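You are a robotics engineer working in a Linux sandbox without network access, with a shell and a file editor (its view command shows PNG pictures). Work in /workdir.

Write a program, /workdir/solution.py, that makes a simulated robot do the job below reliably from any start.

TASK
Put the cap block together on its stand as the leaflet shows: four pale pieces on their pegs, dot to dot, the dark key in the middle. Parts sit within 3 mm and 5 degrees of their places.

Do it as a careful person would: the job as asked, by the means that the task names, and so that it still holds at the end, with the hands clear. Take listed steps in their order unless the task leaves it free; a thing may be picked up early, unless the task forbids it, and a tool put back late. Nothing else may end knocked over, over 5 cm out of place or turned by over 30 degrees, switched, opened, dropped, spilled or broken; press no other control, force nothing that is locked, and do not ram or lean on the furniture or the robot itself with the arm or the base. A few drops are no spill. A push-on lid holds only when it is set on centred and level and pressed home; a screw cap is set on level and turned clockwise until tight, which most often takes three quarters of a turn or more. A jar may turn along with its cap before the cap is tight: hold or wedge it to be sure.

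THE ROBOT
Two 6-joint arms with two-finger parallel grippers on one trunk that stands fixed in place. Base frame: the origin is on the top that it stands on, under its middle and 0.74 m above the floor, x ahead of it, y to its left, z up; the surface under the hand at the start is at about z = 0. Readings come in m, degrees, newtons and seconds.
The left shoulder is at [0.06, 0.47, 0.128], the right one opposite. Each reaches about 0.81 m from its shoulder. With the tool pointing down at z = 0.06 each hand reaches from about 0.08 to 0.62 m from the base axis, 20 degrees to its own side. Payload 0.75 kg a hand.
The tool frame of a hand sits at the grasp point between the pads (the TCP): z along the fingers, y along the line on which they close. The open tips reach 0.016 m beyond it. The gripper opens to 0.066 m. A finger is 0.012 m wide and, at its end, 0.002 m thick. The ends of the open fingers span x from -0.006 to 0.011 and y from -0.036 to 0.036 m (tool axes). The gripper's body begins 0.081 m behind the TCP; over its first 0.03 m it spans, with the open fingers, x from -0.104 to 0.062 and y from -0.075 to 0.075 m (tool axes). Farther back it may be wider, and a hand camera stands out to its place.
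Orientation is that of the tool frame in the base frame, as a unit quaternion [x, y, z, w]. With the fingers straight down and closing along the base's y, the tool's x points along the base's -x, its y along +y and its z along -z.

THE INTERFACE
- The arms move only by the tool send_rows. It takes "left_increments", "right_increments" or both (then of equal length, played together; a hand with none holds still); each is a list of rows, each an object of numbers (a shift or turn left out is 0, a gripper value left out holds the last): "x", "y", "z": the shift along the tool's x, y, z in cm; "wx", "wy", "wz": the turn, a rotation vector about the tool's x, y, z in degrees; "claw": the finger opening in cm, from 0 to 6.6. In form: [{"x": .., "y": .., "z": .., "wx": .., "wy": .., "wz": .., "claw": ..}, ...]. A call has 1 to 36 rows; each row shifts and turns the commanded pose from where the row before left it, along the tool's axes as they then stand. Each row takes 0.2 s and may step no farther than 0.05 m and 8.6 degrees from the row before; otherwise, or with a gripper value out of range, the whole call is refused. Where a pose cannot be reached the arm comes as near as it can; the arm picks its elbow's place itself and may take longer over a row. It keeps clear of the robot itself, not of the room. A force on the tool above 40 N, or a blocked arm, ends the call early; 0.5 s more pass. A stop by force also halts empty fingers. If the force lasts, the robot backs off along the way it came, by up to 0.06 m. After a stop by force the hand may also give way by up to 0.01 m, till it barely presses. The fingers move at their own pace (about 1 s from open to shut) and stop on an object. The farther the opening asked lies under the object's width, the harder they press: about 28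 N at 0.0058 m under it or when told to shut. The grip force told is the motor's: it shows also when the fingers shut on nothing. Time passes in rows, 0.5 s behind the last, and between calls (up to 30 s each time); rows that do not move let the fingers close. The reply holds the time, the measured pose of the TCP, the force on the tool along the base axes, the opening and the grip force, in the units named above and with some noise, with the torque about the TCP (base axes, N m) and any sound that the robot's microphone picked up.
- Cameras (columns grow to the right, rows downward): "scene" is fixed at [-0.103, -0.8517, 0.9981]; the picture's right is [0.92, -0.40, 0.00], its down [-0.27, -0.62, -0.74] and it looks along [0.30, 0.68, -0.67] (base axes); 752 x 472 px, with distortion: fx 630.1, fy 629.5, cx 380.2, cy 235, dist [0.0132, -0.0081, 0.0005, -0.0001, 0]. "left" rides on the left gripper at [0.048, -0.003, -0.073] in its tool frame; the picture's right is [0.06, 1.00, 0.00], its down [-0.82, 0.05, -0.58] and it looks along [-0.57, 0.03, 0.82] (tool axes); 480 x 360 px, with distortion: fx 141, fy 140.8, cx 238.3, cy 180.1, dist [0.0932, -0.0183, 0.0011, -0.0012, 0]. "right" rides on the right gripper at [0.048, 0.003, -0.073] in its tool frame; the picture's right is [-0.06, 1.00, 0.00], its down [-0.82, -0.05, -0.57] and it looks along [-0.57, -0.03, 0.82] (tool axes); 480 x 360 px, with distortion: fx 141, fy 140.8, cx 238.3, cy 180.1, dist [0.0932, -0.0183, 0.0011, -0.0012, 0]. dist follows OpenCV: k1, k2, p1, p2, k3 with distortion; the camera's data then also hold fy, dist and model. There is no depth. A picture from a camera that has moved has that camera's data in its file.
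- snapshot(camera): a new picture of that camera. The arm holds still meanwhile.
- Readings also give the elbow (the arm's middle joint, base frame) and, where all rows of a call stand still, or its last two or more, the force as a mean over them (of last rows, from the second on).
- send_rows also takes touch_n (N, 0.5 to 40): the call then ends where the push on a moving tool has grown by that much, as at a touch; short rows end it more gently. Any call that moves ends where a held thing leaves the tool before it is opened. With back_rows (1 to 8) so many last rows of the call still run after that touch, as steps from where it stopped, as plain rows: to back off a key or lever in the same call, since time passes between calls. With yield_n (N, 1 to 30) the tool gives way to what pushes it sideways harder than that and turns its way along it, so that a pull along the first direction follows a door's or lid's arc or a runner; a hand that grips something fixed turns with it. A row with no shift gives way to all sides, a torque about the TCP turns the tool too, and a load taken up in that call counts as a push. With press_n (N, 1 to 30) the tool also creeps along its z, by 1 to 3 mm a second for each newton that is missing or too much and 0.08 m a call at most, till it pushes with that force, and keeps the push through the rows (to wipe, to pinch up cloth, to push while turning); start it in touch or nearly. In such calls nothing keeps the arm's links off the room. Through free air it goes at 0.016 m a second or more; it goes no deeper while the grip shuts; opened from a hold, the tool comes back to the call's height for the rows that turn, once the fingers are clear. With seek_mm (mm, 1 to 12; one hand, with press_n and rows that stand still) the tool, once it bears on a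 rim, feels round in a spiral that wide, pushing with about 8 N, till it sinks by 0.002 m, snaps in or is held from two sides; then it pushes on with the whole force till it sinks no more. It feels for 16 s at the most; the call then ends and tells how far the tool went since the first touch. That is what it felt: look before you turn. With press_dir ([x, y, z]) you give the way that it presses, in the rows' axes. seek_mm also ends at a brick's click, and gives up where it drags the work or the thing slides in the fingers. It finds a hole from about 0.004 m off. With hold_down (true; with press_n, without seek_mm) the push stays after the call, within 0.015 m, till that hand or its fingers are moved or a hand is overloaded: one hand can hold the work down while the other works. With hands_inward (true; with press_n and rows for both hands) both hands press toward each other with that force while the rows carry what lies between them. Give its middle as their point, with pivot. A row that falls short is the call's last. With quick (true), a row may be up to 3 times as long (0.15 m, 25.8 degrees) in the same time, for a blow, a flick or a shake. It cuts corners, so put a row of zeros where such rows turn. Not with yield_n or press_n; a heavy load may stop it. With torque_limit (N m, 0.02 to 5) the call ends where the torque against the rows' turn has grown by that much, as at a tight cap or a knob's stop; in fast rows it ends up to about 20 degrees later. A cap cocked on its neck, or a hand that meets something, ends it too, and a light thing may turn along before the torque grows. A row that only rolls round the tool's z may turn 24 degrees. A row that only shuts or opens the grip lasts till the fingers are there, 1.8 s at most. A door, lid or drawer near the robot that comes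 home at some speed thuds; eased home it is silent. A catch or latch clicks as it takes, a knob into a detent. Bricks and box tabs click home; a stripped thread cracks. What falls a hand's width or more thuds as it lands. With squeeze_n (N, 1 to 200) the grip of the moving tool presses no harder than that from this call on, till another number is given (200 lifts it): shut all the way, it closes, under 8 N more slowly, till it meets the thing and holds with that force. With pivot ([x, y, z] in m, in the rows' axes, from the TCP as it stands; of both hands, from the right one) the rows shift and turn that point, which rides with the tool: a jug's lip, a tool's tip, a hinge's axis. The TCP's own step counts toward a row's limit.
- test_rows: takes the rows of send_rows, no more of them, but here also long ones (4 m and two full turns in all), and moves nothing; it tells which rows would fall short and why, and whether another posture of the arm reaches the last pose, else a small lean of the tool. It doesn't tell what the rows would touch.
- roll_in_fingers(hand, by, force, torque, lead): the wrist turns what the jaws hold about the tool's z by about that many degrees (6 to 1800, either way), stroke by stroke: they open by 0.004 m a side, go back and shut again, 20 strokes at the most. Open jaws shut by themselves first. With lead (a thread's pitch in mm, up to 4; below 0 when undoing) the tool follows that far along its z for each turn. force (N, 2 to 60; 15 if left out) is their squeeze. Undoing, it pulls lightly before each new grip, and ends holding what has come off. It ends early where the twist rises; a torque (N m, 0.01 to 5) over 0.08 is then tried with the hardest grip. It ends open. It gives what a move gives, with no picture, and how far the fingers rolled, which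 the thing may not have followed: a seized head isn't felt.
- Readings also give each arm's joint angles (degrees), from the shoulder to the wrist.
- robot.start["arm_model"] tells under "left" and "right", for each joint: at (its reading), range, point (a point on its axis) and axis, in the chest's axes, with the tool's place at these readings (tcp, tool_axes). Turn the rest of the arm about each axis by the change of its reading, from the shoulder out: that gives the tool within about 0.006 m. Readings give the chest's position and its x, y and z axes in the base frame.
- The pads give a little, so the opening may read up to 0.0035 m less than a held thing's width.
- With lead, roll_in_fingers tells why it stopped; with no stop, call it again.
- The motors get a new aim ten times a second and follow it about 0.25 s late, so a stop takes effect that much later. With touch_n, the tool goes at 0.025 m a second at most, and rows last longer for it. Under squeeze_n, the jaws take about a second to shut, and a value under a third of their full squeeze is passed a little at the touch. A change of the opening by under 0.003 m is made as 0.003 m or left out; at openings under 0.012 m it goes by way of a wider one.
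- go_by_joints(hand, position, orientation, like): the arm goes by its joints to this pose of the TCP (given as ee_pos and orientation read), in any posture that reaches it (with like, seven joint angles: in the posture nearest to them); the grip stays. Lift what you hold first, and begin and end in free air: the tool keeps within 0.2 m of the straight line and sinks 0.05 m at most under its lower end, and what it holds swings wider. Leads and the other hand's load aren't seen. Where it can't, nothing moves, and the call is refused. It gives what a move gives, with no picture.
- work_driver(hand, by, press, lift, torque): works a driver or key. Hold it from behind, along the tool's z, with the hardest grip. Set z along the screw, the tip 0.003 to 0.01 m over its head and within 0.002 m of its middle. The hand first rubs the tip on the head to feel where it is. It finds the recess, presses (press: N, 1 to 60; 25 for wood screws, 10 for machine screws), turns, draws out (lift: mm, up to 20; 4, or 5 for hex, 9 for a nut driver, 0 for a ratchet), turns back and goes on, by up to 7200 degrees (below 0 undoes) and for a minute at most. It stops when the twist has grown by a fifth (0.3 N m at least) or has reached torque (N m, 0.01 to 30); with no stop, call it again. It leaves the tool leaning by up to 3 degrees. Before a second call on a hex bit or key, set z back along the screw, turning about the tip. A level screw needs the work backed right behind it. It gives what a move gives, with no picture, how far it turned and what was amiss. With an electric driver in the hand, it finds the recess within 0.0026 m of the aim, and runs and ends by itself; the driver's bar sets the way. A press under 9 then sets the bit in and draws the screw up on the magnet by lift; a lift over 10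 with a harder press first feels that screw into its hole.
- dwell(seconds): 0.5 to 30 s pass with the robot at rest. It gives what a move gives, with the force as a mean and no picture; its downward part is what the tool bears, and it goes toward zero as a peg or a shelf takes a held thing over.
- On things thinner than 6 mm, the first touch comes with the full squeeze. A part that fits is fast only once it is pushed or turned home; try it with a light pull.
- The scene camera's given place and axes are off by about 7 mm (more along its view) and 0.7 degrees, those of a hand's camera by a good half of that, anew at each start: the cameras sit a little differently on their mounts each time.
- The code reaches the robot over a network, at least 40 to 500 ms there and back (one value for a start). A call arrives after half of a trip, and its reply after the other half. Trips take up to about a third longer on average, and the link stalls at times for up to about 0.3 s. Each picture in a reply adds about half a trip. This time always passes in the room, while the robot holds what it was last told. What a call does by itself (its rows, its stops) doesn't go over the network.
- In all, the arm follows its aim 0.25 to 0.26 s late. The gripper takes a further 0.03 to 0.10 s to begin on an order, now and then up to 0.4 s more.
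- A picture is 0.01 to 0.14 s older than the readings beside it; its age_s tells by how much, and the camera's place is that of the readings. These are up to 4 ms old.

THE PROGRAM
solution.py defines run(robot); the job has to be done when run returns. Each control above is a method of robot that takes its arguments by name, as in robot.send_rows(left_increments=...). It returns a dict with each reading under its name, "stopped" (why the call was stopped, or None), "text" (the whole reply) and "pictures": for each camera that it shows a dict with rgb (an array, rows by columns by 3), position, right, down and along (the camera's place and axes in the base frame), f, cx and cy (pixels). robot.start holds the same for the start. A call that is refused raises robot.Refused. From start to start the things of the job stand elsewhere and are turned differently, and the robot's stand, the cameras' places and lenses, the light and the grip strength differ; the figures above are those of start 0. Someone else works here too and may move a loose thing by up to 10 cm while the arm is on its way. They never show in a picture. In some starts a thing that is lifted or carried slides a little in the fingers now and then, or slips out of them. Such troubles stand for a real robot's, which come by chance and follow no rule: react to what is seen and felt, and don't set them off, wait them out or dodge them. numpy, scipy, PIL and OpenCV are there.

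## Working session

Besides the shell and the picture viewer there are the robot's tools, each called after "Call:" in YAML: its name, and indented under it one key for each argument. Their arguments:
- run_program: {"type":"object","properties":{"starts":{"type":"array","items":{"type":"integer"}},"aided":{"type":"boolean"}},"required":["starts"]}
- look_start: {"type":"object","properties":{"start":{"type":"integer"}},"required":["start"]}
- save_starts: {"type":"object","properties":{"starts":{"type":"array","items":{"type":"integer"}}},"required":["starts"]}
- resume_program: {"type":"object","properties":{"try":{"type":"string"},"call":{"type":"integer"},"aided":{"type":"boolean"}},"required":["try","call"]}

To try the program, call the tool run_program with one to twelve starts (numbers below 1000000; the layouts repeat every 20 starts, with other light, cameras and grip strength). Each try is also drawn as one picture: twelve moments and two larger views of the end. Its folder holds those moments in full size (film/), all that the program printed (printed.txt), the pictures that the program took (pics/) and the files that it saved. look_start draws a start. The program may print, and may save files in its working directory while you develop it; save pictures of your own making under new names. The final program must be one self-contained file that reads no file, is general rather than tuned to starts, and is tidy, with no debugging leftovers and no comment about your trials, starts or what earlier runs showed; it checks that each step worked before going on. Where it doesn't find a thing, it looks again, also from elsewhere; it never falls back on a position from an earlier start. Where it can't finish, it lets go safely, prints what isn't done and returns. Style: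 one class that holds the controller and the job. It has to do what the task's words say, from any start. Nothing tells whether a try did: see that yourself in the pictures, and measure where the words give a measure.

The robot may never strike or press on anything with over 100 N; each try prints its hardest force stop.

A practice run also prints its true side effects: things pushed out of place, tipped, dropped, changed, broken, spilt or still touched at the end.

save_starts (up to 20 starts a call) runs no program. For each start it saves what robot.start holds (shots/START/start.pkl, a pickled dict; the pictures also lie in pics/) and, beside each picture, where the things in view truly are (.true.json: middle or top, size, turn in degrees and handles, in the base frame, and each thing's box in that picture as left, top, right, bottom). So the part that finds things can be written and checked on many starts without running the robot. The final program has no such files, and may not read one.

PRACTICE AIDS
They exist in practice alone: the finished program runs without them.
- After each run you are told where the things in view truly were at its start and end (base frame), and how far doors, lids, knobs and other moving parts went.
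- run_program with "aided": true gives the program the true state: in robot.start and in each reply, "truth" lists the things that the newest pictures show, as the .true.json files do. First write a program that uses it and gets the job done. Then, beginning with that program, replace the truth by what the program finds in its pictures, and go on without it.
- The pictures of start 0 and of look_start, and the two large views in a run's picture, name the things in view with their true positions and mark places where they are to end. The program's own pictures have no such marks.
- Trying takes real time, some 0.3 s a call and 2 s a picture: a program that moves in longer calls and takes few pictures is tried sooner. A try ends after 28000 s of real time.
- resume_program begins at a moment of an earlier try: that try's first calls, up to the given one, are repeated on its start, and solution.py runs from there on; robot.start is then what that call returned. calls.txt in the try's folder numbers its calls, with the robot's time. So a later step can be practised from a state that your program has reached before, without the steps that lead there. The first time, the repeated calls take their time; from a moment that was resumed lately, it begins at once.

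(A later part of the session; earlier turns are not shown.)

View /workdir/runs/002_start2/pics/000_scene.png

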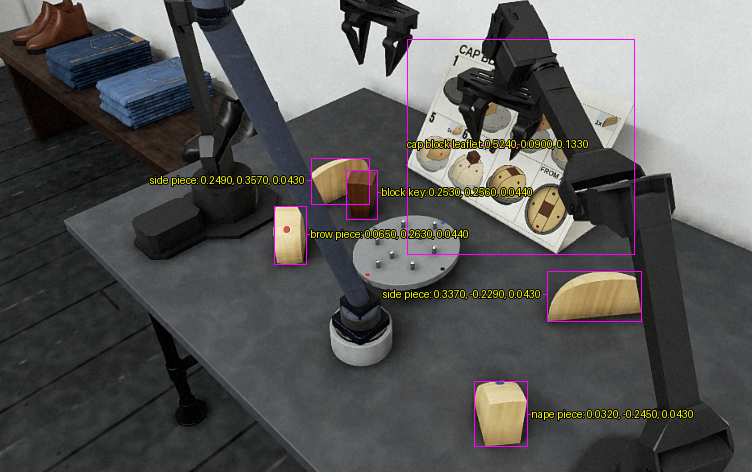

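View /workdir/v/a.png

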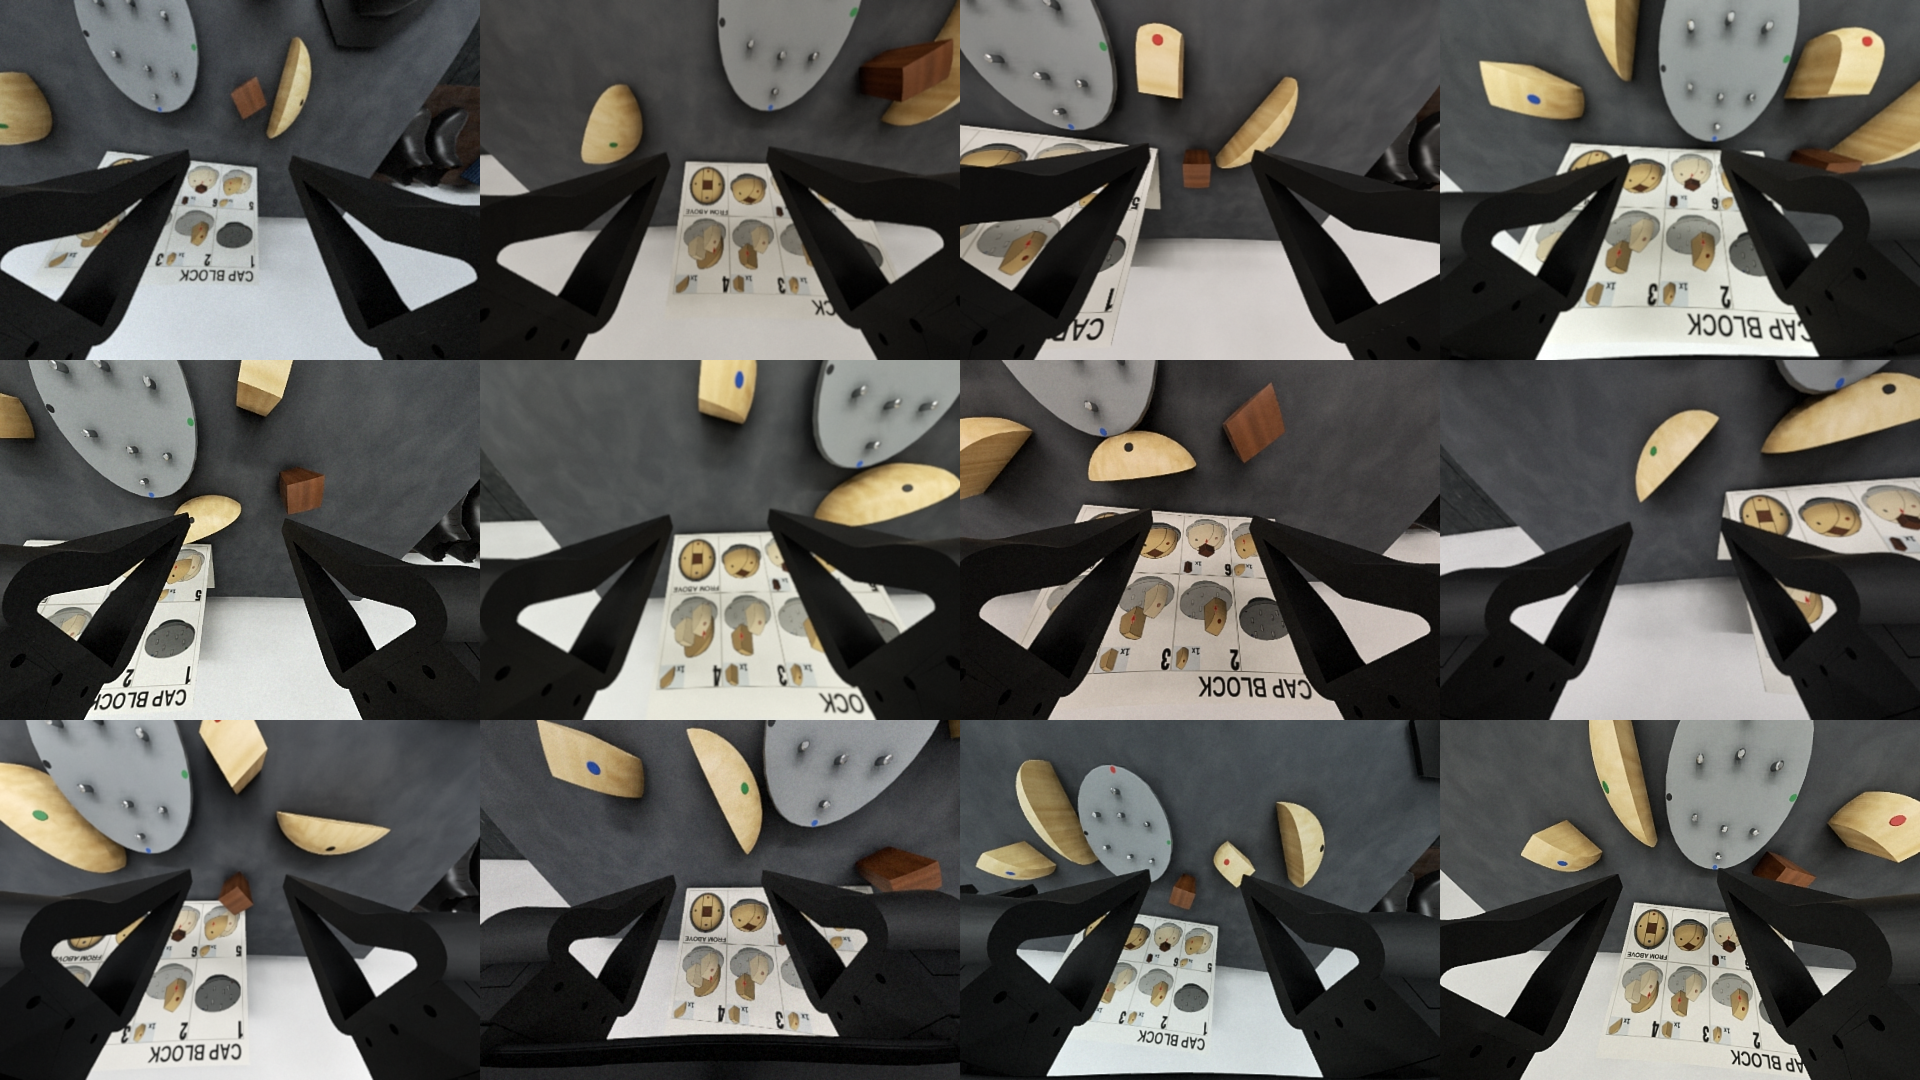

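```bash
cd /workdir; python3 - <<'E'
import pickle,numpy as np
from scipy.spatial.transform import Rotation as R
np.set_printoptions(precision=4,suppress=True,linewidth=200)
for s in range(20):
    S=pickle.load(open(f'shots/{s}/start.pkl','rb'))
    out=[s]
    for h in ['left','right']:
        p=S['pictures'][h]; Rt=R.from_quat(S[h+'_orientation']).as_matrix()
        out+=[Rt.T@(p['position']-S[h+'_ee_pos']), Rt.T@p['along'], p['f'],p['dist'][:2]]
    p=S['pictures']['scene']
    print(*out)
    print('      ',p['position'],p['f'],p['rgb'].shape,S['left_ee_pos'],S['right_ee_pos'],S['chest position'],S['arm_model']['left']['point'][0])
E
```

```text
0 [ 0.0479 -0.0028 -0.0729] [-0.5746  0.0348  0.8178] 141.0 [ 0.0932 -0.0183] [ 0.0478  0.0026 -0.073 ] [-0.573  -0.0344  0.8188] 141.0 [ 0.0932 -0.0183]
       [-0.103  -0.8517  0.9981] 630.1 (472, 752, 3) [0.3944, 0.3457, 0.2378] [0.289, -0.011, 0.2359] [-0.0001, 0.0002, 0.128] [0.06, 0.47, -0.048]
1 [ 0.0476 -0.0026 -0.073 ] [-0.5729  0.0343  0.8189] 141.0 [ 0.0932 -0.0183] [ 0.0481  0.0034 -0.073 ] [-0.5732 -0.0355  0.8186] 141.0 [ 0.0932 -0.0183]
       [0.0671 0.6189 0.8969] 448.3 (472, 752, 3) [0.3042, 0.1804, 0.2587] [0.2623, -0.1197, 0.2909] [0.0001, 0.0001, 0.1281] [0.06, 0.47, -0.048]
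2 [ 0.0483 -0.0032 -0.0728] [-0.5755  0.0347  0.8171] 141.0 [ 0.0932 -0.0183] [ 0.0473  0.0028 -0.0728] [-0.5738 -0.0355  0.8182] 141.0 [ 0.0932 -0.0183]
       [-0.4345 -0.4834  0.75  ] 594.9 (472, 752, 3) [0.2712, 0.228, 0.3337] [0.2875, -0.031, 0.2647] [-0.0001, 0.0001, 0.1281] [0.06, 0.47, -0.048]
3 [ 0.0478 -0.0033 -0.0729] [-0.5744  0.0334  0.8179] 141.0 [ 0.0932 -0.0183] [ 0.0474  0.0026 -0.0729] [-0.5738 -0.0362  0.8182] 141.0 [ 0.0932 -0.0183]
       [-0.2364  1.295   1.0375] 630.1 (472, 752, 3) [0.2896, 0.2026, 0.2712] [0.2794, -0.0729, 0.2845] [0.0001, 0.0, 0.1279] [0.06, 0.47, -0.048]
4 [ 0.0482 -0.0028 -0.0727] [-0.5747  0.0359  0.8176] 141.0 [ 0.0932 -0.0183] [ 0.048   0.0026 -0.073 ] [-0.572  -0.0345  0.8195] 141.0 [ 0.0932 -0.0183]
       [-0.3249 -0.3963  0.6686] 630.1 (472, 752, 3) [0.3508, 0.2264, 0.2378] [0.3511, -0.0433, 0.2358] [0.0002, -0.0, 0.128] [0.06, 0.47, -0.048]
5 [ 0.0473 -0.0024 -0.0732] [-0.5738  0.0338  0.8183] 141.0 [ 0.0932 -0.0183] [ 0.0481  0.0031 -0.0729] [-0.5745 -0.0339  0.8178] 141.0 [ 0.0932 -0.0183]
       [-0.3849 -0.8029  1.04  ] 630.1 (472, 752, 3) [0.3457, 0.0692, 0.2358] [0.3956, -0.3009, 0.2375] [-0.0001, 0.0001, 0.128] [0.06, 0.47, -0.048]
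6 [ 0.0475 -0.0029 -0.0731] [-0.5729  0.0362  0.8188] 141.0 [ 0.0932 -0.0183] [ 0.0477  0.0034 -0.0731] [-0.5739 -0.0349  0.8183] 141.0 [ 0.0932 -0.0183]
       [-0.1231  0.3514  0.9153] 542.5 (472, 752, 3) [0.3389, 0.0994, 0.2366] [0.3519, -0.2242, 0.2376] [0.0001, 0.0002, 0.1279] [0.06, 0.47, -0.048]
7 [ 0.0477 -0.0025 -0.0727] [-0.5728  0.0349  0.819 ] 141.0 [ 0.0932 -0.0183] [ 0.0465  0.0031 -0.0707] [-0.5737 -0.0366  0.8182] 141.0 [ 0.0932 -0.0183]
       [0.023  0.5338 0.8774] 466.6 (472, 752, 3) [0.3037, 0.1801, 0.2377] [0.3342, -0.111, 0.2365] [-0.0001, -0.0, 0.1279] [0.06, 0.47, -0.048]
8 [ 0.0471 -0.003  -0.0732] [-0.5729  0.036   0.8188] 141.0 [ 0.0932 -0.0183] [ 0.0475  0.0033 -0.0729] [-0.5745 -0.0336  0.8178] 141.0 [ 0.0932 -0.0183]
       [-0.1649 -0.6791  1.1213] 630.1 (472, 752, 3) [0.2749, 0.0881, 0.282] [0.3188, -0.1497, 0.237] [0.0001, -0.0, 0.1278] [0.06, 0.47, -0.048]
9 [ 0.0477 -0.0022 -0.073 ] [-0.575   0.0346  0.8174] 141.0 [ 0.0932 -0.0183] [ 0.0479  0.0032 -0.0728] [-0.5748 -0.0352  0.8175] 141.0 [ 0.0932 -0.0183]
       [-0.5061 -1.0085  1.2503] 630.1 (472, 752, 3) [0.3221, 0.1444, 0.285] [0.3142, -0.1588, 0.2375] [-0.0, -0.0001, 0.128] [0.06, 0.47, -0.048]
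10 [ 0.0472 -0.0028 -0.0729] [-0.5725  0.0378  0.8191] 141.0 [ 0.0932 -0.0183] [ 0.048   0.0035 -0.073 ] [-0.5739 -0.0314  0.8183] 141.0 [ 0.0932 -0.0183]
       [-0.4582  0.6899  1.4976] 630.1 (472, 752, 3) [0.3033, 0.1809, 0.2372] [0.2812, -0.0662, 0.2651] [-0.0001, 0.0001, 0.128] [0.06, 0.47, -0.048]
11 [ 0.048  -0.0035 -0.0728] [-0.5743  0.0352  0.8179] 141.0 [ 0.0932 -0.0183] [ 0.0475  0.0027 -0.073 ] [-0.5732 -0.0362  0.8186] 141.0 [ 0.0932 -0.0183]
       [-0.5126  0.7828  1.4513] 630.1 (472, 752, 3) [0.3128, 0.1626, 0.2373] [0.3234, -0.1413, 0.2372] [0.0001, 0.0, 0.1279] [0.06, 0.47, -0.048]
12 [ 0.0483 -0.0035 -0.0725] [-0.5725  0.0343  0.8192] 141.0 [ 0.0932 -0.0183] [ 0.0475  0.0024 -0.0726] [-0.5731 -0.0351  0.8186] 141.0 [ 0.0932 -0.0183]
       [-0.0696  0.4211  0.8129] 597.4 (472, 752, 3) [0.3338, 0.1138, 0.237] [0.3002, -0.1855, 0.2693] [-0.0001, 0.0001, 0.1281] [0.06, 0.47, -0.048]
13 [ 0.0468 -0.0035 -0.0719] [-0.5752  0.0359  0.8173] 141.0 [ 0.0932 -0.0183] [ 0.0473  0.0032 -0.0727] [-0.574  -0.0346  0.8181] 141.0 [ 0.0932 -0.0183]
       [-0.3804 -0.9921  1.1818] 630.1 (472, 752, 3) [0.3346, 0.2906, 0.3112] [0.2872, -0.0289, 0.2356] [-0.0001, 0.0001, 0.1282] [0.06, 0.47, -0.048]
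14 [ 0.0474 -0.0029 -0.073 ] [-0.5728  0.0335  0.819 ] 141.0 [ 0.0932 -0.0183] [ 0.0477  0.0031 -0.0732] [-0.5727 -0.0348  0.8191] 141.0 [ 0.0932 -0.0183]
       [0.248  0.8267 0.7307] 519.2 (472, 752, 3) [0.3083, 0.2824, 0.3013] [0.3426, -0.0826, 0.2359] [0.0, -0.0, 0.1281] [0.06, 0.47, -0.048]
15 [ 0.0472 -0.0035 -0.0731] [-0.5736  0.0357  0.8184] 141.0 [ 0.0932 -0.0183] [ 0.0471  0.0029 -0.0731] [-0.5737 -0.0346  0.8185] 141.0 [ 0.0932 -0.0183]
       [0.1628 0.7087 0.7472] 529.3 (472, 752, 3) [0.3347, 0.1103, 0.2362] [0.3117, -0.1639, 0.2368] [0.0001, -0.0001, 0.1279] [0.06, 0.47, -0.048]
16 [ 0.0474 -0.0026 -0.0729] [-0.5723  0.035   0.8193] 141.0 [ 0.0932 -0.0183] [ 0.0473  0.0035 -0.073 ] [-0.5726 -0.0353  0.8192] 141.0 [ 0.0932 -0.0183]
       [-0.4886 -0.9445  1.4062] 630.1 (472, 752, 3) [0.3462, 0.0666, 0.2357] [0.3566, -0.2161, 0.2376] [0.0001, 0.0, 0.128] [0.06, 0.47, -0.048]
17 [ 0.048  -0.0025 -0.0727] [-0.5737  0.0337  0.8184] 141.0 [ 0.0932 -0.0183] [ 0.0479  0.003  -0.0728] [-0.5732 -0.0367  0.8187] 141.0 [ 0.0932 -0.0183]
       [-0.3087  0.5275  0.7956] 630.1 (472, 752, 3) [0.3314, 0.121, 0.2709] [0.309, -0.17, 0.2375] [0.0001, 0.0001, 0.128] [0.06, 0.47, -0.048]
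18 [ 0.0474 -0.0027 -0.0728] [-0.5744  0.035   0.8179] 141.0 [ 0.0932 -0.0183] [ 0.0479  0.0031 -0.0729] [-0.5739 -0.0344  0.8181] 141.0 [ 0.0932 -0.0183]
       [-0.1207  0.8332  0.9963] 630.1 (472, 752, 3) [0.2717, 0.0973, 0.2859] [0.305, -0.1778, 0.2374] [0.0, -0.0001, 0.1281] [0.06, 0.47, -0.048]
19 [ 0.0463 -0.0028 -0.0716] [-0.5748  0.0368  0.8175] 141.0 [ 0.0932 -0.0183] [ 0.0477  0.0032 -0.0729] [-0.5751 -0.0346  0.8173] 141.0 [ 0.0932 -0.0183]
       [-0.3299  0.5622  0.7864] 630.1 (472, 752, 3) [0.2939, 0.1964, 0.2891] [0.3366, -0.1054, 0.2363] [-0.0001, 0.0, 0.128] [0.06, 0.47, -0.048]
```

```bash
cd /workdir; cat > solution.py <<'E'
import numpy as np, pickle, time
from scipy.spatial.transform import Rotation as R
np.set_printoptions(precision=4,suppress=True,linewidth=200)
def run(robot):
    print([m for m in dir(robot) if not m.startswith('_')])
    log=[]
    def show(tag,r):
        log.append((tag,r))
        print('---',tag,list(r.get('pictures',{}).keys()),r.get('stopped'))
        print(r['text'])
    show('snap',robot.snapshot(camera='right'))
    show('zero',robot.send_rows(right_increments=[{}]))
    show('zero',robot.send_rows(right_increments=[{}]))
    show('z',robot.send_rows(right_increments=[{'z':1}]*5))
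    show('zero',robot.send_rows(right_increments=[{}]*3))
    show('dwell',robot.dwell(seconds=1))
    show('z',robot.send_rows(right_increments=[{'z':-1}]*5))
    show('test',robot.test_rows(right_increments=[{'y':5},{'y':5},{'y':5}]))
    show('left',robot.send_rows(left_increments=[{'x':1}]*5))
    show('gbj',robot.go_by_joints(hand='left',position=[0.3,0.25,0.25],orientation=[0,1,0,0]))
    print(robot.start.get('truth'))
    pickle.dump(log,open('log.pkl','wb'))
E
```

```text
(no output)
```

Call:
run_program:
  starts: [0]
  aided: true

```text
start 0: the program ran to its end; ended at 15 s after 10 calls; force stops 0; side effects: none; picture: runs/003_start0/film.png
truly, at the start (base frame, m): brow piece middle [0.185, 0.204, 0.044], turned -63.0 degrees; nape piece middle [0.223, -0.235, 0.043], turned -3.0 degrees; side piece middle [0.442, 0.098, 0.043], turned 10.0 degrees; side piece middle [0.379, 0.379, 0.043], turned -37.0 degrees; block key middle [0.496, 0.238, 0.044], turned 10.0 degrees; cap block leaflet middle [0.65, -0.102, 0.133], turned -90.0 degrees
truly, at the end (base frame, m): brow piece middle [0.185, 0.204, 0.044], turned -63.0 degrees; nape piece middle [0.223, -0.235, 0.043], turned -3.0 degrees; side piece middle [0.442, 0.098, 0.043], turned 10.0 degrees; side piece middle [0.379, 0.379, 0.043], turned -37.0 degrees; block key middle [0.496, 0.238, 0.044], turned 10.0 degrees; cap block leaflet middle [0.65, -0.102, 0.133], turned -90.0 degrees
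, 3 (row 1: the arm is stretched; short by 0.043 m and 0.0 degrees; no clear posture reaches the last pose from here)
--- left [] None
time_s: 12.8
left_ee_pos: [0.348, 0.3472, 0.2361]
left_orientation: [0.0, 1.0, 0.004, -0.01]
left_wrist_force: [4.9, -2.0, 1.8]
left_moment: [0.05, 0.11, -0.02]
left_grip_width: 0.066
left_grasp_force: 0.0
left_joint angles: [23.1, -8.0, 0.0, 97.5, 0.0, 91.7, 23.0]
left_elbow: [0.0759, 0.4628, 0.433]
right_ee_pos: [0.2889, -0.0112, 0.239]
right_orientation: [-0.002, 1.0, -0.003, -0.002]
right_wrist_force: [-3.3, -7.1, -3.2]
right_moment: [0.09, -0.03, 0.01]
right_grip_width: 0.066
right_grasp_force: 0.1
right_joint angles: [63.5, 40.2, 0.0, 26.1, 0.1, 114.0, 63.2]
right_elbow: [0.1671, -0.256, 0.3191]
left joints allow a turn about the tool's z of: [190.0, -150.0]
chest position: [-0.0001, 0.0002, 0.128]
chest axes: [[1.0, 0.0, 0.0], [0.0, 1.0, 0.0], [0.0, 0.0, 1.0]]
--- gbj [] None
time_s: 14.3
left_ee_pos: [0.2987, 0.2521, 0.2441]
left_orientation: [0.002, 1.0, 0.005, -0.005]
left_wrist_force: [-3.0, 2.7, -2.6]
left_moment: [-0.06, -0.11, 0.02]
left_grip_width: 0.066
left_grasp_force: 0.1
left_joint angles: [42.4, -6.3, 0.0, 94.2, 0.0, 92.9, 42.2]
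left_elbow: [0.0789, 0.4521, 0.4329]
right_ee_pos: [0.2889, -0.0111, 0.239]
right_orientation: [-0.002, 1.0, -0.003, -0.002]
right_wrist_force: [-2.0, -4.0, -3.4]
right_moment: [0.08, -0.1, -0.01]
right_grip_width: 0.066
right_grasp_force: 0.0
right_joint angles: [63.4, 40.3, 0.0, 26.1, 0.1, 114.1, 63.2]
right_elbow: [0.1671, -0.256, 0.3191]
chest position: [-0.0001, 0.0002, 0.128]
chest axes: [[1.0, 0.0, 0.0], [0.0, 1.0, 0.0], [0.0, 0.0, 1.0]]
[{'name': 'brow piece', 'centre': [0.185, 0.204, 0.044], 'size': [0.049, 0.079, 0.087], 'yaw': -63.0, 'tilt': 0, 'foot_top_z': [0.0, 0.087]}, {'name': 'nape piece', 'centre': [0.223, -0.235, 0.043], 'size': [0.049, 0.078, 0.086], 'yaw': -3.0, 'tilt': 0, 'foot_top_z': [0.0, 0.086]}, {'name': 'side piece', 'centre': [0.442, 0.098, 0.043], 'size': [0.054, 0.183, 0.087], 'yaw': 10.0, 'tilt': 0, 'foot_top_z': [0.0, 0.087]}, {'name': 'side piece', 'centre': [0.379, 0.379, 0.043], 'size': [0.054, 0.183, 0.087], 'yaw': -37.0, 'tilt': 0, 'foot_top_z': [0.0, 0.087]}, {'name': 'block key', 'centre': [0.496, 0.238, 0.044], 'size': [0.049, 0.052, 0.088], 'yaw': 10.0, 'tilt': 0, 'foot_top_z': [0.0, 0.088]}, {'name': 'cap block leaflet', 'centre': [0.65, -0.102, 0.133], 'size': [0.42, 0.193, 0.265], 'yaw': -90.0, 'tilt': 0, 'foot_top_z': [0.0, 0.265]}]
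```

```bash
cd /workdir; ls -R runs/003_start0; cat runs/003_start0/calls.txt | cut -c1-200; grep -v -E "^(left_|chest)" runs/003_start0/printed.txt | cut -c1-300 | head -120
```

```text
runs/003_start0:
calls.txt
film
film.png
log.pkl
pics
printed.txt
solution.py

runs/003_start0/film:
00_0s.png
01_0s.png
02_6s.png
03_6s.png
04_6s.png
05_6s.png
06_13s.png
07_13s.png
08_13s.png
09_13s.png
10_15s.png
11_15s.png

runs/003_start0/pics:
000_left.json
000_left.png
000_right.json
000_right.png
000_scene.json
000_scene.png
001_right.json
001_right.png
1 0.2 s snapshot
2 1.6 s send_rows
3 2.8 s send_rows
4 4.7 s send_rows
5 6.3 s send_rows
6 8.2 s dwell
7 10.3 s send_rows
8 10.8 s test_rows
9 12.8 s send_rows
10 14.3 s go_by_joints
['Refused', 'start']
--- snap ['right'] None
taken
--- zero [] None
time_s: 1.6
right_ee_pos: [0.2892, -0.0106, 0.2328]
right_orientation: [-0.002, 1.0, -0.009, -0.004]
right_wrist_force: [2.7, 5.5, 2.4]
right_mean force: [3.02, 5.46, 2.02]
right_moment: [-0.13, 0.04, 0.01]
right_grip_width: 0.066
right_grasp_force: 0.2
right_joint angles: [63.5, 40.7, 0.0, 26.7, 0.1, 113.8, 63.3]
right_elbow: [0.1679, -0.2549, 0.3171]
right joints allow a turn about the tool's z of: [110.0, -230.0]
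--- zero [] None
time_s: 2.8
right_ee_pos: [0.2892, -0.0106, 0.2329]
right_orientation: [-0.002, 1.0, -0.009, -0.004]
right_wrist_force: [1.4, 5.3, 1.7]
right_mean force: [2.54, 5.02, 2.16]
right_moment: [-0.12, 0.04, 0.01]
right_grip_width: 0.066
right_grasp_force: 0.1
right_joint angles: [63.5, 40.7, 0.0, 26.7, 0.1, 113.8, 63.3]
right_elbow: [0.167, -0.2552, 0.317]
right joints allow a turn about the tool's z of: [110.0, -230.0]
--- z [] None
time_s: 4.7
right_ee_pos: [0.2897, -0.0105, 0.177]
right_orientation: [-0.001, 1.0, -0.014, -0.008]
right_wrist_force: [4.3, 7.9, 1.7]
right_moment: [-0.11, 0.01, -0.04]
right_grip_width: 0.066
right_grasp_force: 0.0
right_joint angles: [63.4, 35.5, 0.0, 47.0, 0.1, 99.3, 63.3]
right_elbow: [0.1601, -0.2709, 0.338]
right joints allow a turn about the tool's z of: [110.0, -230.0]
--- zero [] None
time_s: 6.3
right_ee_pos: [0.2896, -0.0106, 0.1772]
right_orientation: [-0.001, 1.0, -0.014, -0.008]
right_wrist_force: [4.0, 8.4, 0.9]
right_mean force: [4.1, 8.67, 2.14]
right_moment: [-0.13, 0.04, 0.0]
right_grip_width: 0.066
right_grasp_force: 0.0
right_joint angles: [63.4, 35.4, 0.0, 47.2, 0.1, 99.3, 63.3]
right_elbow: [0.1591, -0.271, 0.338]
right joints allow a turn about the tool's z of: [110.0, -230.0]
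--- dwell [] None
time_s: 8.2
right_ee_pos: [0.2895, -0.0105, 0.1777]
right_orientation: [-0.001, 1.0, -0.014, -0.007]
right_wrist_force: [3.8, 8.0, 1.5]
right_mean force: [3.63, 7.96, 1.75]
right_moment: [-0.12, 0.04, -0.03]
right_grip_width: 0.066
right_grasp_force: 0.2
right_joint angles: [63.4, 35.3, 0.0, 47.2, 0.1, 99.3, 63.3]
right_elbow: [0.1591, -0.271, 0.338]
--- z [] None
time_s: 10.3
right_ee_pos: [0.2888, -0.0112, 0.2388]
right_orientation: [-0.002, 1.0, -0.003, -0.002]
right_wrist_force: [-3.2, -6.6, -2.8]
right_moment: [0.08, -0.07, -0.02]
right_grip_width: 0.066
right_grasp_force: 0.0
right_joint angles: [63.5, 40.1, 0.0, 26.4, 0.1, 113.9, 63.2]
right_elbow: [0.1671, -0.256, 0.3191]
right joints allow a turn about the tool's z of: [110.0, -230.0]
--- test [] None
right hand would fall short: row 1, 2, 3 (row 1: the arm is stretched; short by 0.043 m and 0.0 degrees; no clear posture reaches the last pose from here)
--- left [] None
time_s: 12.8
right_ee_pos: [0.2889, -0.0112, 0.239]
right_orientation: [-0.002, 1.0, -0.003, -0.002]
right_wrist_force: [-3.3, -7.1, -3.2]
right_moment: [0.09, -0.03, 0.01]
right_grip_width: 0.066
right_grasp_force: 0.1
right_joint angles: [63.5, 40.2, 0.0, 26.1, 0.1, 114.0, 63.2]
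right_elbow: [0.1671, -0.256, 0.3191]
left joints allow a turn about the tool's z of: [190.0, -150.0]
--- gbj [] None
time_s: 14.3
right_ee_pos: [0.2889, -0.0111, 0.239]
right_orientation: [-0.002, 1.0, -0.003, -0.002]
right_wrist_force: [-2.0, -4.0, -3.4]
right_moment: [0.08, -0.1, -0.01]
right_grip_width: 0.066
right_grasp_force: 0.0
right_joint angles: [63.4, 40.3, 0.0, 26.1, 0.1, 114.1, 63.2]
right_elbow: [0.1671, -0.256, 0.3191]
[{'name': 'brow piece', 'centre': [0.185, 0.204, 0.044], 'size': [0.049, 0.079, 0.087], 'yaw': -63.0, 'tilt': 0, 'foot_top_z': [0.0, 0.087]}, {'name': 'nape piece', 'centre': [0.223, -0.235, 0.043], 'size': [0.049, 0.078, 0.086], 'yaw': -3.0, 'tilt': 0, 'foot_top_z': [0.0, 0.086]}, {'name': 'side pi
```

View /workdir/runs/003_start0/film.png

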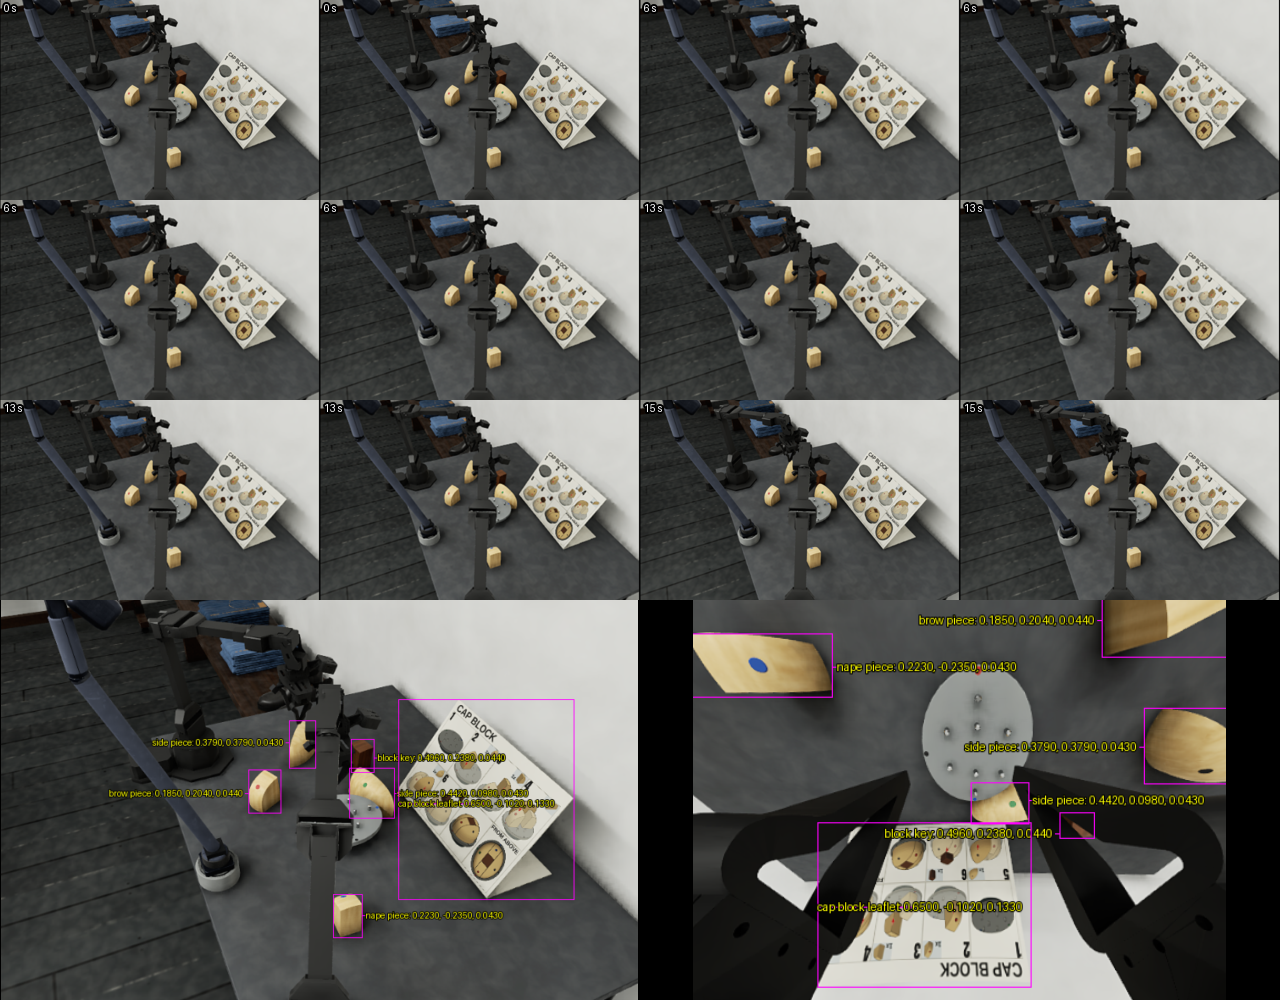

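```bash
cd /workdir; mkdir -p dev; cat > dev/k0.py <<'E'
import pickle,numpy as np
from scipy.spatial.transform import Rotation as R
np.set_printoptions(precision=4,suppress=True,linewidth=200)
# zero-pose screw axes from arm_model
for s in [0,1,2,7]:
    S=pickle.load(open(f'/workdir/shots/{s}/start.pkl','rb'))
    for h in ['left','right']:
        m=S['arm_model'][h]
        at=np.radians(m['at']); P=np.array(m['point']); A=np.array(m['axis'])
        tcp=np.array(m['tcp']); ax=np.array(m['tool_axes']).T
        for j in range(7):
            if j==2: continue
            a=A[j]/np.linalg.norm(A[j]); Rj=R.from_rotvec(-at[j]*a).as_matrix()
            P[j+1:]=(P[j+1:]-P[j])@Rj.T+P[j]; A[j+1:]=A[j+1:]@Rj.T; tcp=Rj@(tcp-P[j])+P[j]; ax=Rj@ax
        print(s,h); print(np.c_[P,A]); print(tcp,ax.ravel())
        if s: break
E
python3 dev/k0.py
python3 -c "
from PIL import Image
im=Image.open('shots/0/pics/000_right.png').crop((150,30,390,360)).resize((960,1320),Image.LANCZOS); 
W=Image.new('RGB',(1920,1320)); W.paste(im,(0,0))
W.paste(Image.open('shots/4/pics/000_scene.png').crop((300,210,492,474)).resize((960,1320),Image.LANCZOS),(960,0))
W.save('v/a.png')"
```

```text
0 left
[[ 0.06    0.47   -0.048   0.      0.     -1.    ]
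 [ 0.06    0.47    0.     -0.0001  1.      0.    ]
 [ 0.06    0.47    0.      0.      0.      0.    ]
 [ 0.1196  0.47    0.3001 -0.0001  1.     -0.    ]
 [ 0.1196  0.4699  0.5     0.      0.0001 -1.    ]
 [ 0.1196  0.47    0.6    -0.      1.      0.    ]
 [ 0.1195  0.47    0.7047 -0.     -0.     -1.    ]]
[0.1195 0.47   0.7997] [ 1.      0.0006 -0.0008 -0.0006  1.      0.      0.0008 -0.      1.    ]
0 right
[[ 0.06   -0.47   -0.048   0.      0.      1.    ]
 [ 0.06   -0.47    0.      0.      1.      0.    ]
 [ 0.06   -0.47    0.      0.      0.      0.    ]
 [ 0.1195 -0.4701  0.3     0.      1.     -0.    ]
 [ 0.1195 -0.47    0.5001  0.      0.      1.    ]
 [ 0.1195 -0.4699  0.6    -0.      1.     -0.0001]
 [ 0.1194 -0.47    0.7048  0.      0.0001  1.    ]]
[ 0.1194 -0.4699  0.7998] [ 1.     -0.0009 -0.0008  0.0009  1.      0.0001  0.0008 -0.0002  1.    ]
1 left
[[ 0.06    0.47   -0.048   0.      0.     -1.    ]
 [ 0.06    0.47    0.     -0.      1.      0.    ]
 [ 0.06    0.47    0.      0.      0.      0.    ]
 [ 0.1196  0.47    0.3    -0.      1.      0.    ]
 [ 0.1196  0.47    0.5    -0.0001 -0.     -1.    ]
 [ 0.1197  0.47    0.6    -0.      0.9999  0.    ]
 [ 0.1196  0.47    0.7047 -0.0002  0.0001 -1.    ]]
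[0.1195 0.4701 0.7997] [ 1.      0.0007 -0.0006 -0.0007  1.     -0.0001  0.0006  0.0001  1.    ]
2 left
[[ 0.06    0.47   -0.048   0.      0.     -1.    ]
 [ 0.06    0.47    0.      0.      1.      0.    ]
 [ 0.06    0.47    0.      0.      0.      0.    ]
 [ 0.1196  0.47    0.3     0.      1.     -0.    ]
 [ 0.1196  0.47    0.5    -0.      0.     -1.    ]
 [ 0.1195  0.4699  0.6001  0.0001  1.      0.    ]
 [ 0.1195  0.47    0.7049  0.0001  0.     -1.    ]]
[0.1195 0.47   0.7999] [ 1.      0.0009 -0.0009 -0.0009  1.     -0.      0.0009  0.      1.    ]
7 left
[[ 0.06    0.47   -0.048   0.      0.     -1.    ]
 [ 0.06    0.47    0.      0.0001  1.      0.    ]
 [ 0.06    0.47    0.      0.      0.      0.    ]
 [ 0.1196  0.47    0.3001  0.0001  1.     -0.    ]
 [ 0.1195  0.47    0.5     0.0001  0.     -1.    ]
 [ 0.1196  0.4699  0.6     0.      1.      0.    ]
 [ 0.1195  0.47    0.7047 -0.0001  0.0001 -1.    ]]
[0.1195 0.47   0.7997] [ 1.      0.0008 -0.0007 -0.0009  1.     -0.0001  0.0008  0.      1.    ]
```

View /workdir/v/a.png

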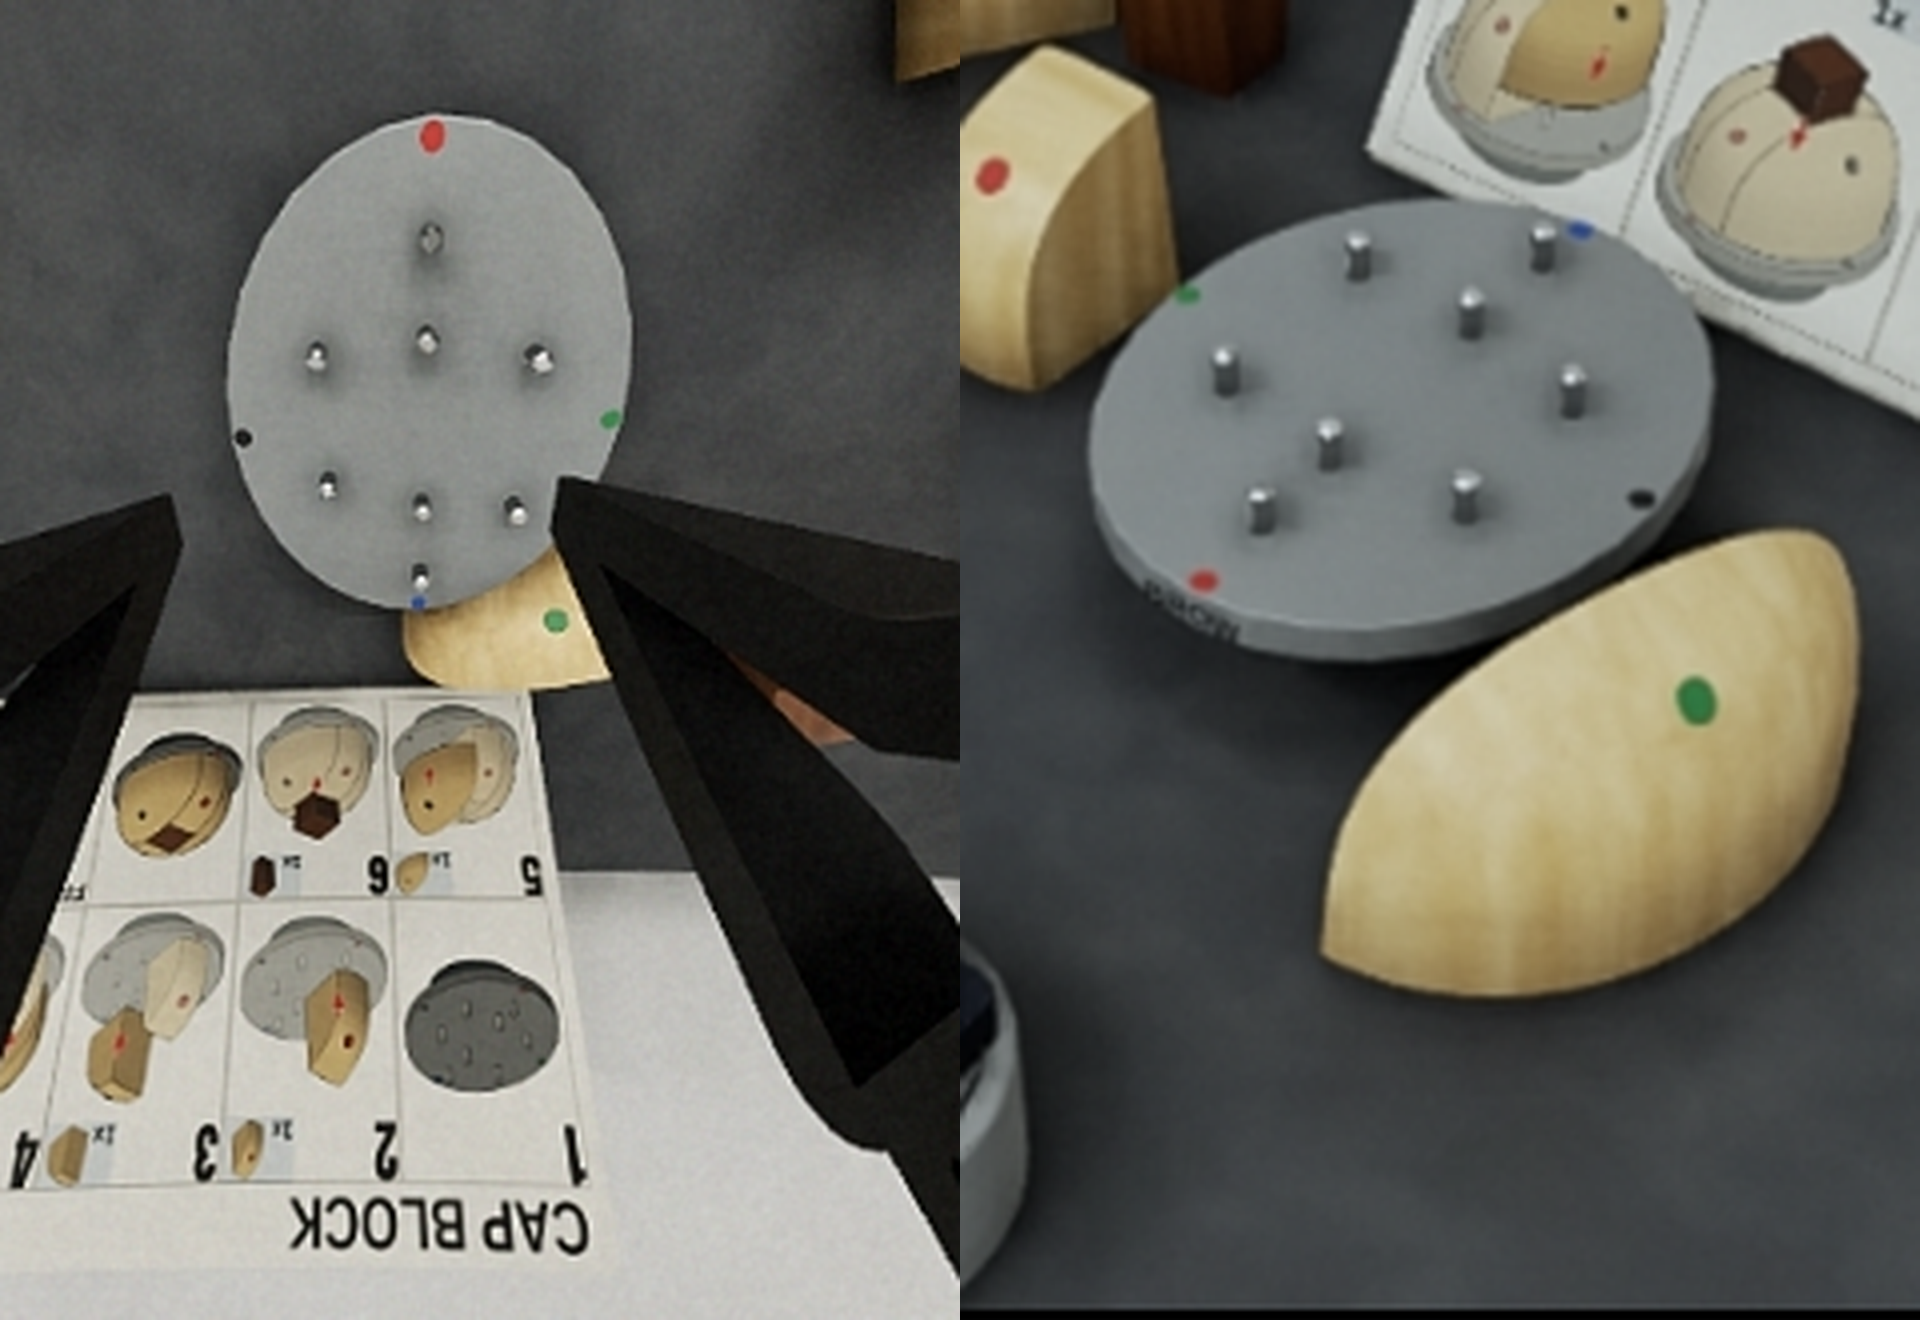

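```bash
cd /workdir; cat > dev/base.py <<'E'
import numpy as np, cv2
from scipy.spatial.transform import Rotation
np.set_printoptions(precision=4,suppress=True,linewidth=200)

def rot(v):
    return cv2.Rodrigues(np.asarray(v,float))[0]
def rotvec(m):
    return Rotation.from_matrix(m).as_rotvec()
def pose(r=None,p=(0,0,0)):
    t=np.eye(4)
    if r is not None: t[:3,:3]=r
    t[:3,3]=p
    return t
def inv(t):
    return pose(t[:3,:3].T,-t[:3,:3].T@t[:3,3])
def rx(a): return rot([a,0,0])
def ry(a): return rot([0,a,0])
def rz(a): return rot([0,0,a])
def apply(t,p): return np.asarray(p)@t[:3,:3].T+t[:3,3]
DOWN=np.diag([-1.,1,-1])
SIGN={'left':-1,'right':1}
LIM=np.radians([[-175,175],[-104,70],[2,178],[-175,175],[-105,126],[-175,175]])
def shoulder(h): return np.array([0.06,-0.47*SIGN[h],0.128])
def fk(h,q):
    s=SIGN[h]
    t=pose(rz(s*q[0])@ry(q[1]),shoulder(h))
    t=t@pose(ry(q[2]),[0.0596,0,0.3])
    t=t@pose(rz(s*q[3])@ry(q[4])@rz(s*q[5]),[0,0,0.3])
    return t@pose(None,[0,0,0.1997])
def ik(h,t):
    s=SIGN[h]
    w=t[:3,3]-0.1997*t[:3,2]-shoulder(h)
    a=np.arctan2(w[1],w[0]); r=np.hypot(w[0],w[1]); d=np.hypot(r,w[2])
    l1=np.hypot(0.0596,0.3); off=np.arctan2(0.0596,0.3)
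    c=(d*d-l1*l1-0.09)/(2*l1*0.3)
    if abs(c)>1: return None
    b=np.arccos(c)
    q1=np.arctan2(r,w[2])-np.arctan2(0.3*np.sin(b),l1+0.3*np.cos(b))-off
    q2=b+off
    m=(rz(a)@ry(q1+q2)).T@t[:3,:3]
    q4=np.arccos(np.clip(m[2,2],-1,1))
    q3=np.arctan2(m[1,2],m[0,2]); q5=np.arctan2(m[2,1],-m[2,0])
    return np.array([s*a,q1,q2,s*q3,q4,s*q5])
def read_pose(r,h):
    return pose(Rotation.from_quat(r[h+'_orientation']).as_matrix(),r[h+'_ee_pos'])
def read_q(r,h):
    return np.radians(np.delete(np.array(r[h+'_joint angles']),2))
class Cam:
    def __init__(s,p):
        s.rgb=p.get('rgb')
        m=np.array([p['right'],p['down'],p['along']],float).T
        u,_,vt=np.linalg.svd(m)
        s.T=pose(u@vt,p['position'])
        s.f=np.array([p['f'],p.get('fy',p['f'])]); s.c=np.array([p['cx'],p['cy']]); s.d=np.array(p.get('dist',np.zeros(5)),float)
        s.K=np.array([[s.f[0],0,s.c[0]],[0,s.f[1],s.c[1]],[0,0,1]])
    def px(s,P):
        P=np.asarray(P,float); x=P[...,0]/P[...,2]; y=P[...,1]/P[...,2]
        r2=x*x+y*y; k1,k2,p1,p2,k3=s.d
        g=1+r2*(k1+r2*(k2+r2*k3))
        return np.stack([x*g+2*p1*x*y+p2*(r2+2*x*x),y*g+p1*(r2+2*y*y)+2*p2*x*y],-1)*s.f+s.c
    def proj(s,P,T=None):
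        return s.px(apply(inv(s.T if T is None else T),P))
    def ray(s,uv):
        n=cv2.undistortPointsIter(np.asarray(uv,float).reshape(-1,1,2),s.K,s.d,None,None,(3,40,1e-9)).reshape(-1,2)
        return np.c_[n,np.ones(len(n))]
E
cat > dev/t1.py <<'E'
from base import *
import pickle
S=pickle.load(open('/workdir/shots/0/start.pkl','rb'))
for h in ['left','right']:
    q=read_q(S,h); print(fk(h,q)-read_pose(S,h)); print(np.degrees(ik(h,read_pose(S,h))),np.degrees(q))
C={k:Cam(v) for k,v in S['pictures'].items()}
def tri(obs):
    A=np.zeros((3,3));b=np.zeros(3)
    for k,uv in obs.items():
        c=C[k]; d=c.T[:3,:3]@c.ray(uv)[0]; d/=np.linalg.norm(d); M=np.eye(3)-np.outer(d,d); A+=M; b+=M@c.T[:3,3]
    return np.linalg.solve(A,b)
print(tri({'right':(254.5,181),'scene':(444,245)}),tri({'right':(254.5,181),'left':(35,125)}),tri({'right':(210.5,139.5),'scene':(420,283)}),tri({'right':(302.5,135),'left':(44,45)}))
E
cd dev; python3 t1.py
```

```text
[[ 0.     -0.0003 -0.0007 -0.0004]
 [-0.0003  0.     -0.0005  0.0001]
 [ 0.0007 -0.0005  0.     -0.0001]
 [ 0.      0.      0.      0.    ]]
[20.4148  0.0658 88.1109 -0.0433 92.695  20.2985] [20.4  0.  88.2  0.  92.7 20.3]
[[ 0.      0.0005 -0.001  -0.0001]
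 [ 0.0005  0.     -0.      0.0001]
 [ 0.001  -0.      0.      0.0001]
 [ 0.      0.      0.      0.    ]]
[ 63.5051  40.5574  26.1968  -0.0569 114.1169  63.2531] [ 63.5  40.7  25.9   0.  114.3  63.3]
[0.4268 0.0151 0.0508] [0.4347 0.0148 0.0422] [ 0.3275 -0.0673  0.053 ] [0.3309 0.0987 0.0484]
```

```bash
cd /workdir; cat > dev/explore1.py <<'E'
import pickle
def q7(q): return [float(x) for x in np.insert(np.degrees(q),2,0)]
def go(robot,h,T):
    q=ik(h,T)
    return robot.go_by_joints(hand=h,position=[float(x) for x in T[:3,3]],orientation=[float(x) for x in Rotation.from_matrix(T[:3,:3]).as_quat()],like=q7(q))
def run(robot):
    rng=np.random.default_rng(1)
    truth=robot.start['truth']; log=[]
    leaf=[t for t in truth if 'leaf' in t['name']][0]['centre']
    park={h:pose(rz(SIGN[h]*0.0)@DOWN,[0.30,-0.47*SIGN[h],0.30]) for h in SIGN}
    for h in SIGN: r=go(robot,h,park[h])
    log.append(dict(tag='scene',r=r,pic=robot.snapshot(camera='scene')['pictures']['scene']))
    stand=np.array([leaf[0]-0.325,0.01,0.05])
    for h in SIGN:
        targets=[('stand',stand,9)]+[(t['name'],np.array(t['centre']),7) for t in truth if 'leaf' not in t['name'] and (t['centre'][1]>0)==(h=='left')]
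        for name,c,n in targets:
            views=[]
            for _ in range(5000):
                if len(views)>=n: break
                az=rng.uniform(-np.pi,np.pi); tilt=np.radians(rng.uniform(0,55)); roll=rng.uniform(-1.5,1.5); d=rng.uniform(0.15,0.24)
                R=rot(tilt*np.array([np.cos(az),np.sin(az),0]))@rz(roll+SIGN[h]*0.5)@DOWN
                T=pose(R,c-R@np.array([0.03,0,d-0.073]))
                q=ik(h,T)
                if q is None or (q<LIM[:,0]+0.1).any() or (q>LIM[:,1]-0.1).any() or q[2]<0.45 or q[4]<0.4 or abs(q[3])>1.3: continue
                P=apply(T,[[x,y,z] for x in(-0.11,0.11) for y in(-0.08,0.08) for z in(-0.07,-0.16)]+[[0,0.04,0.016],[0,-0.04,0.016]])
                if P[:,2].min()<0.125 or (P[:,0]-leaf[0]+0.10-0.72*P[:,2]).max()>-0.03 or (np.hypot(P[:,0],P[:,1])<0.1).any(): continue
                if any(np.linalg.norm(v[:3,2]-R[:,2])<0.3 for v in views): continue
                views.append(T)
            views.sort(key=lambda T:np.arctan2(T[1,2],T[0,2]))
            for T in views:
                try:
                    up=T.copy(); up[2,3]+=0.0
                    r=go(robot,h,T)
                except robot.Refused as e:
                    print('refused',e); continue
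                r=robot.dwell(seconds=0.5)
                log.append(dict(tag=name,h=h,cmd=T,r=r,pic=robot.snapshot(camera=h)['pictures'][h]))
                print(len(log)-1,name,h,r['stopped'])
        go(robot,h,park[h])
    pickle.dump(dict(log=log,truth=truth),open('log.pkl','wb'))
E
cat dev/base.py dev/explore1.py > solution.py
```

```text
(no output)
```

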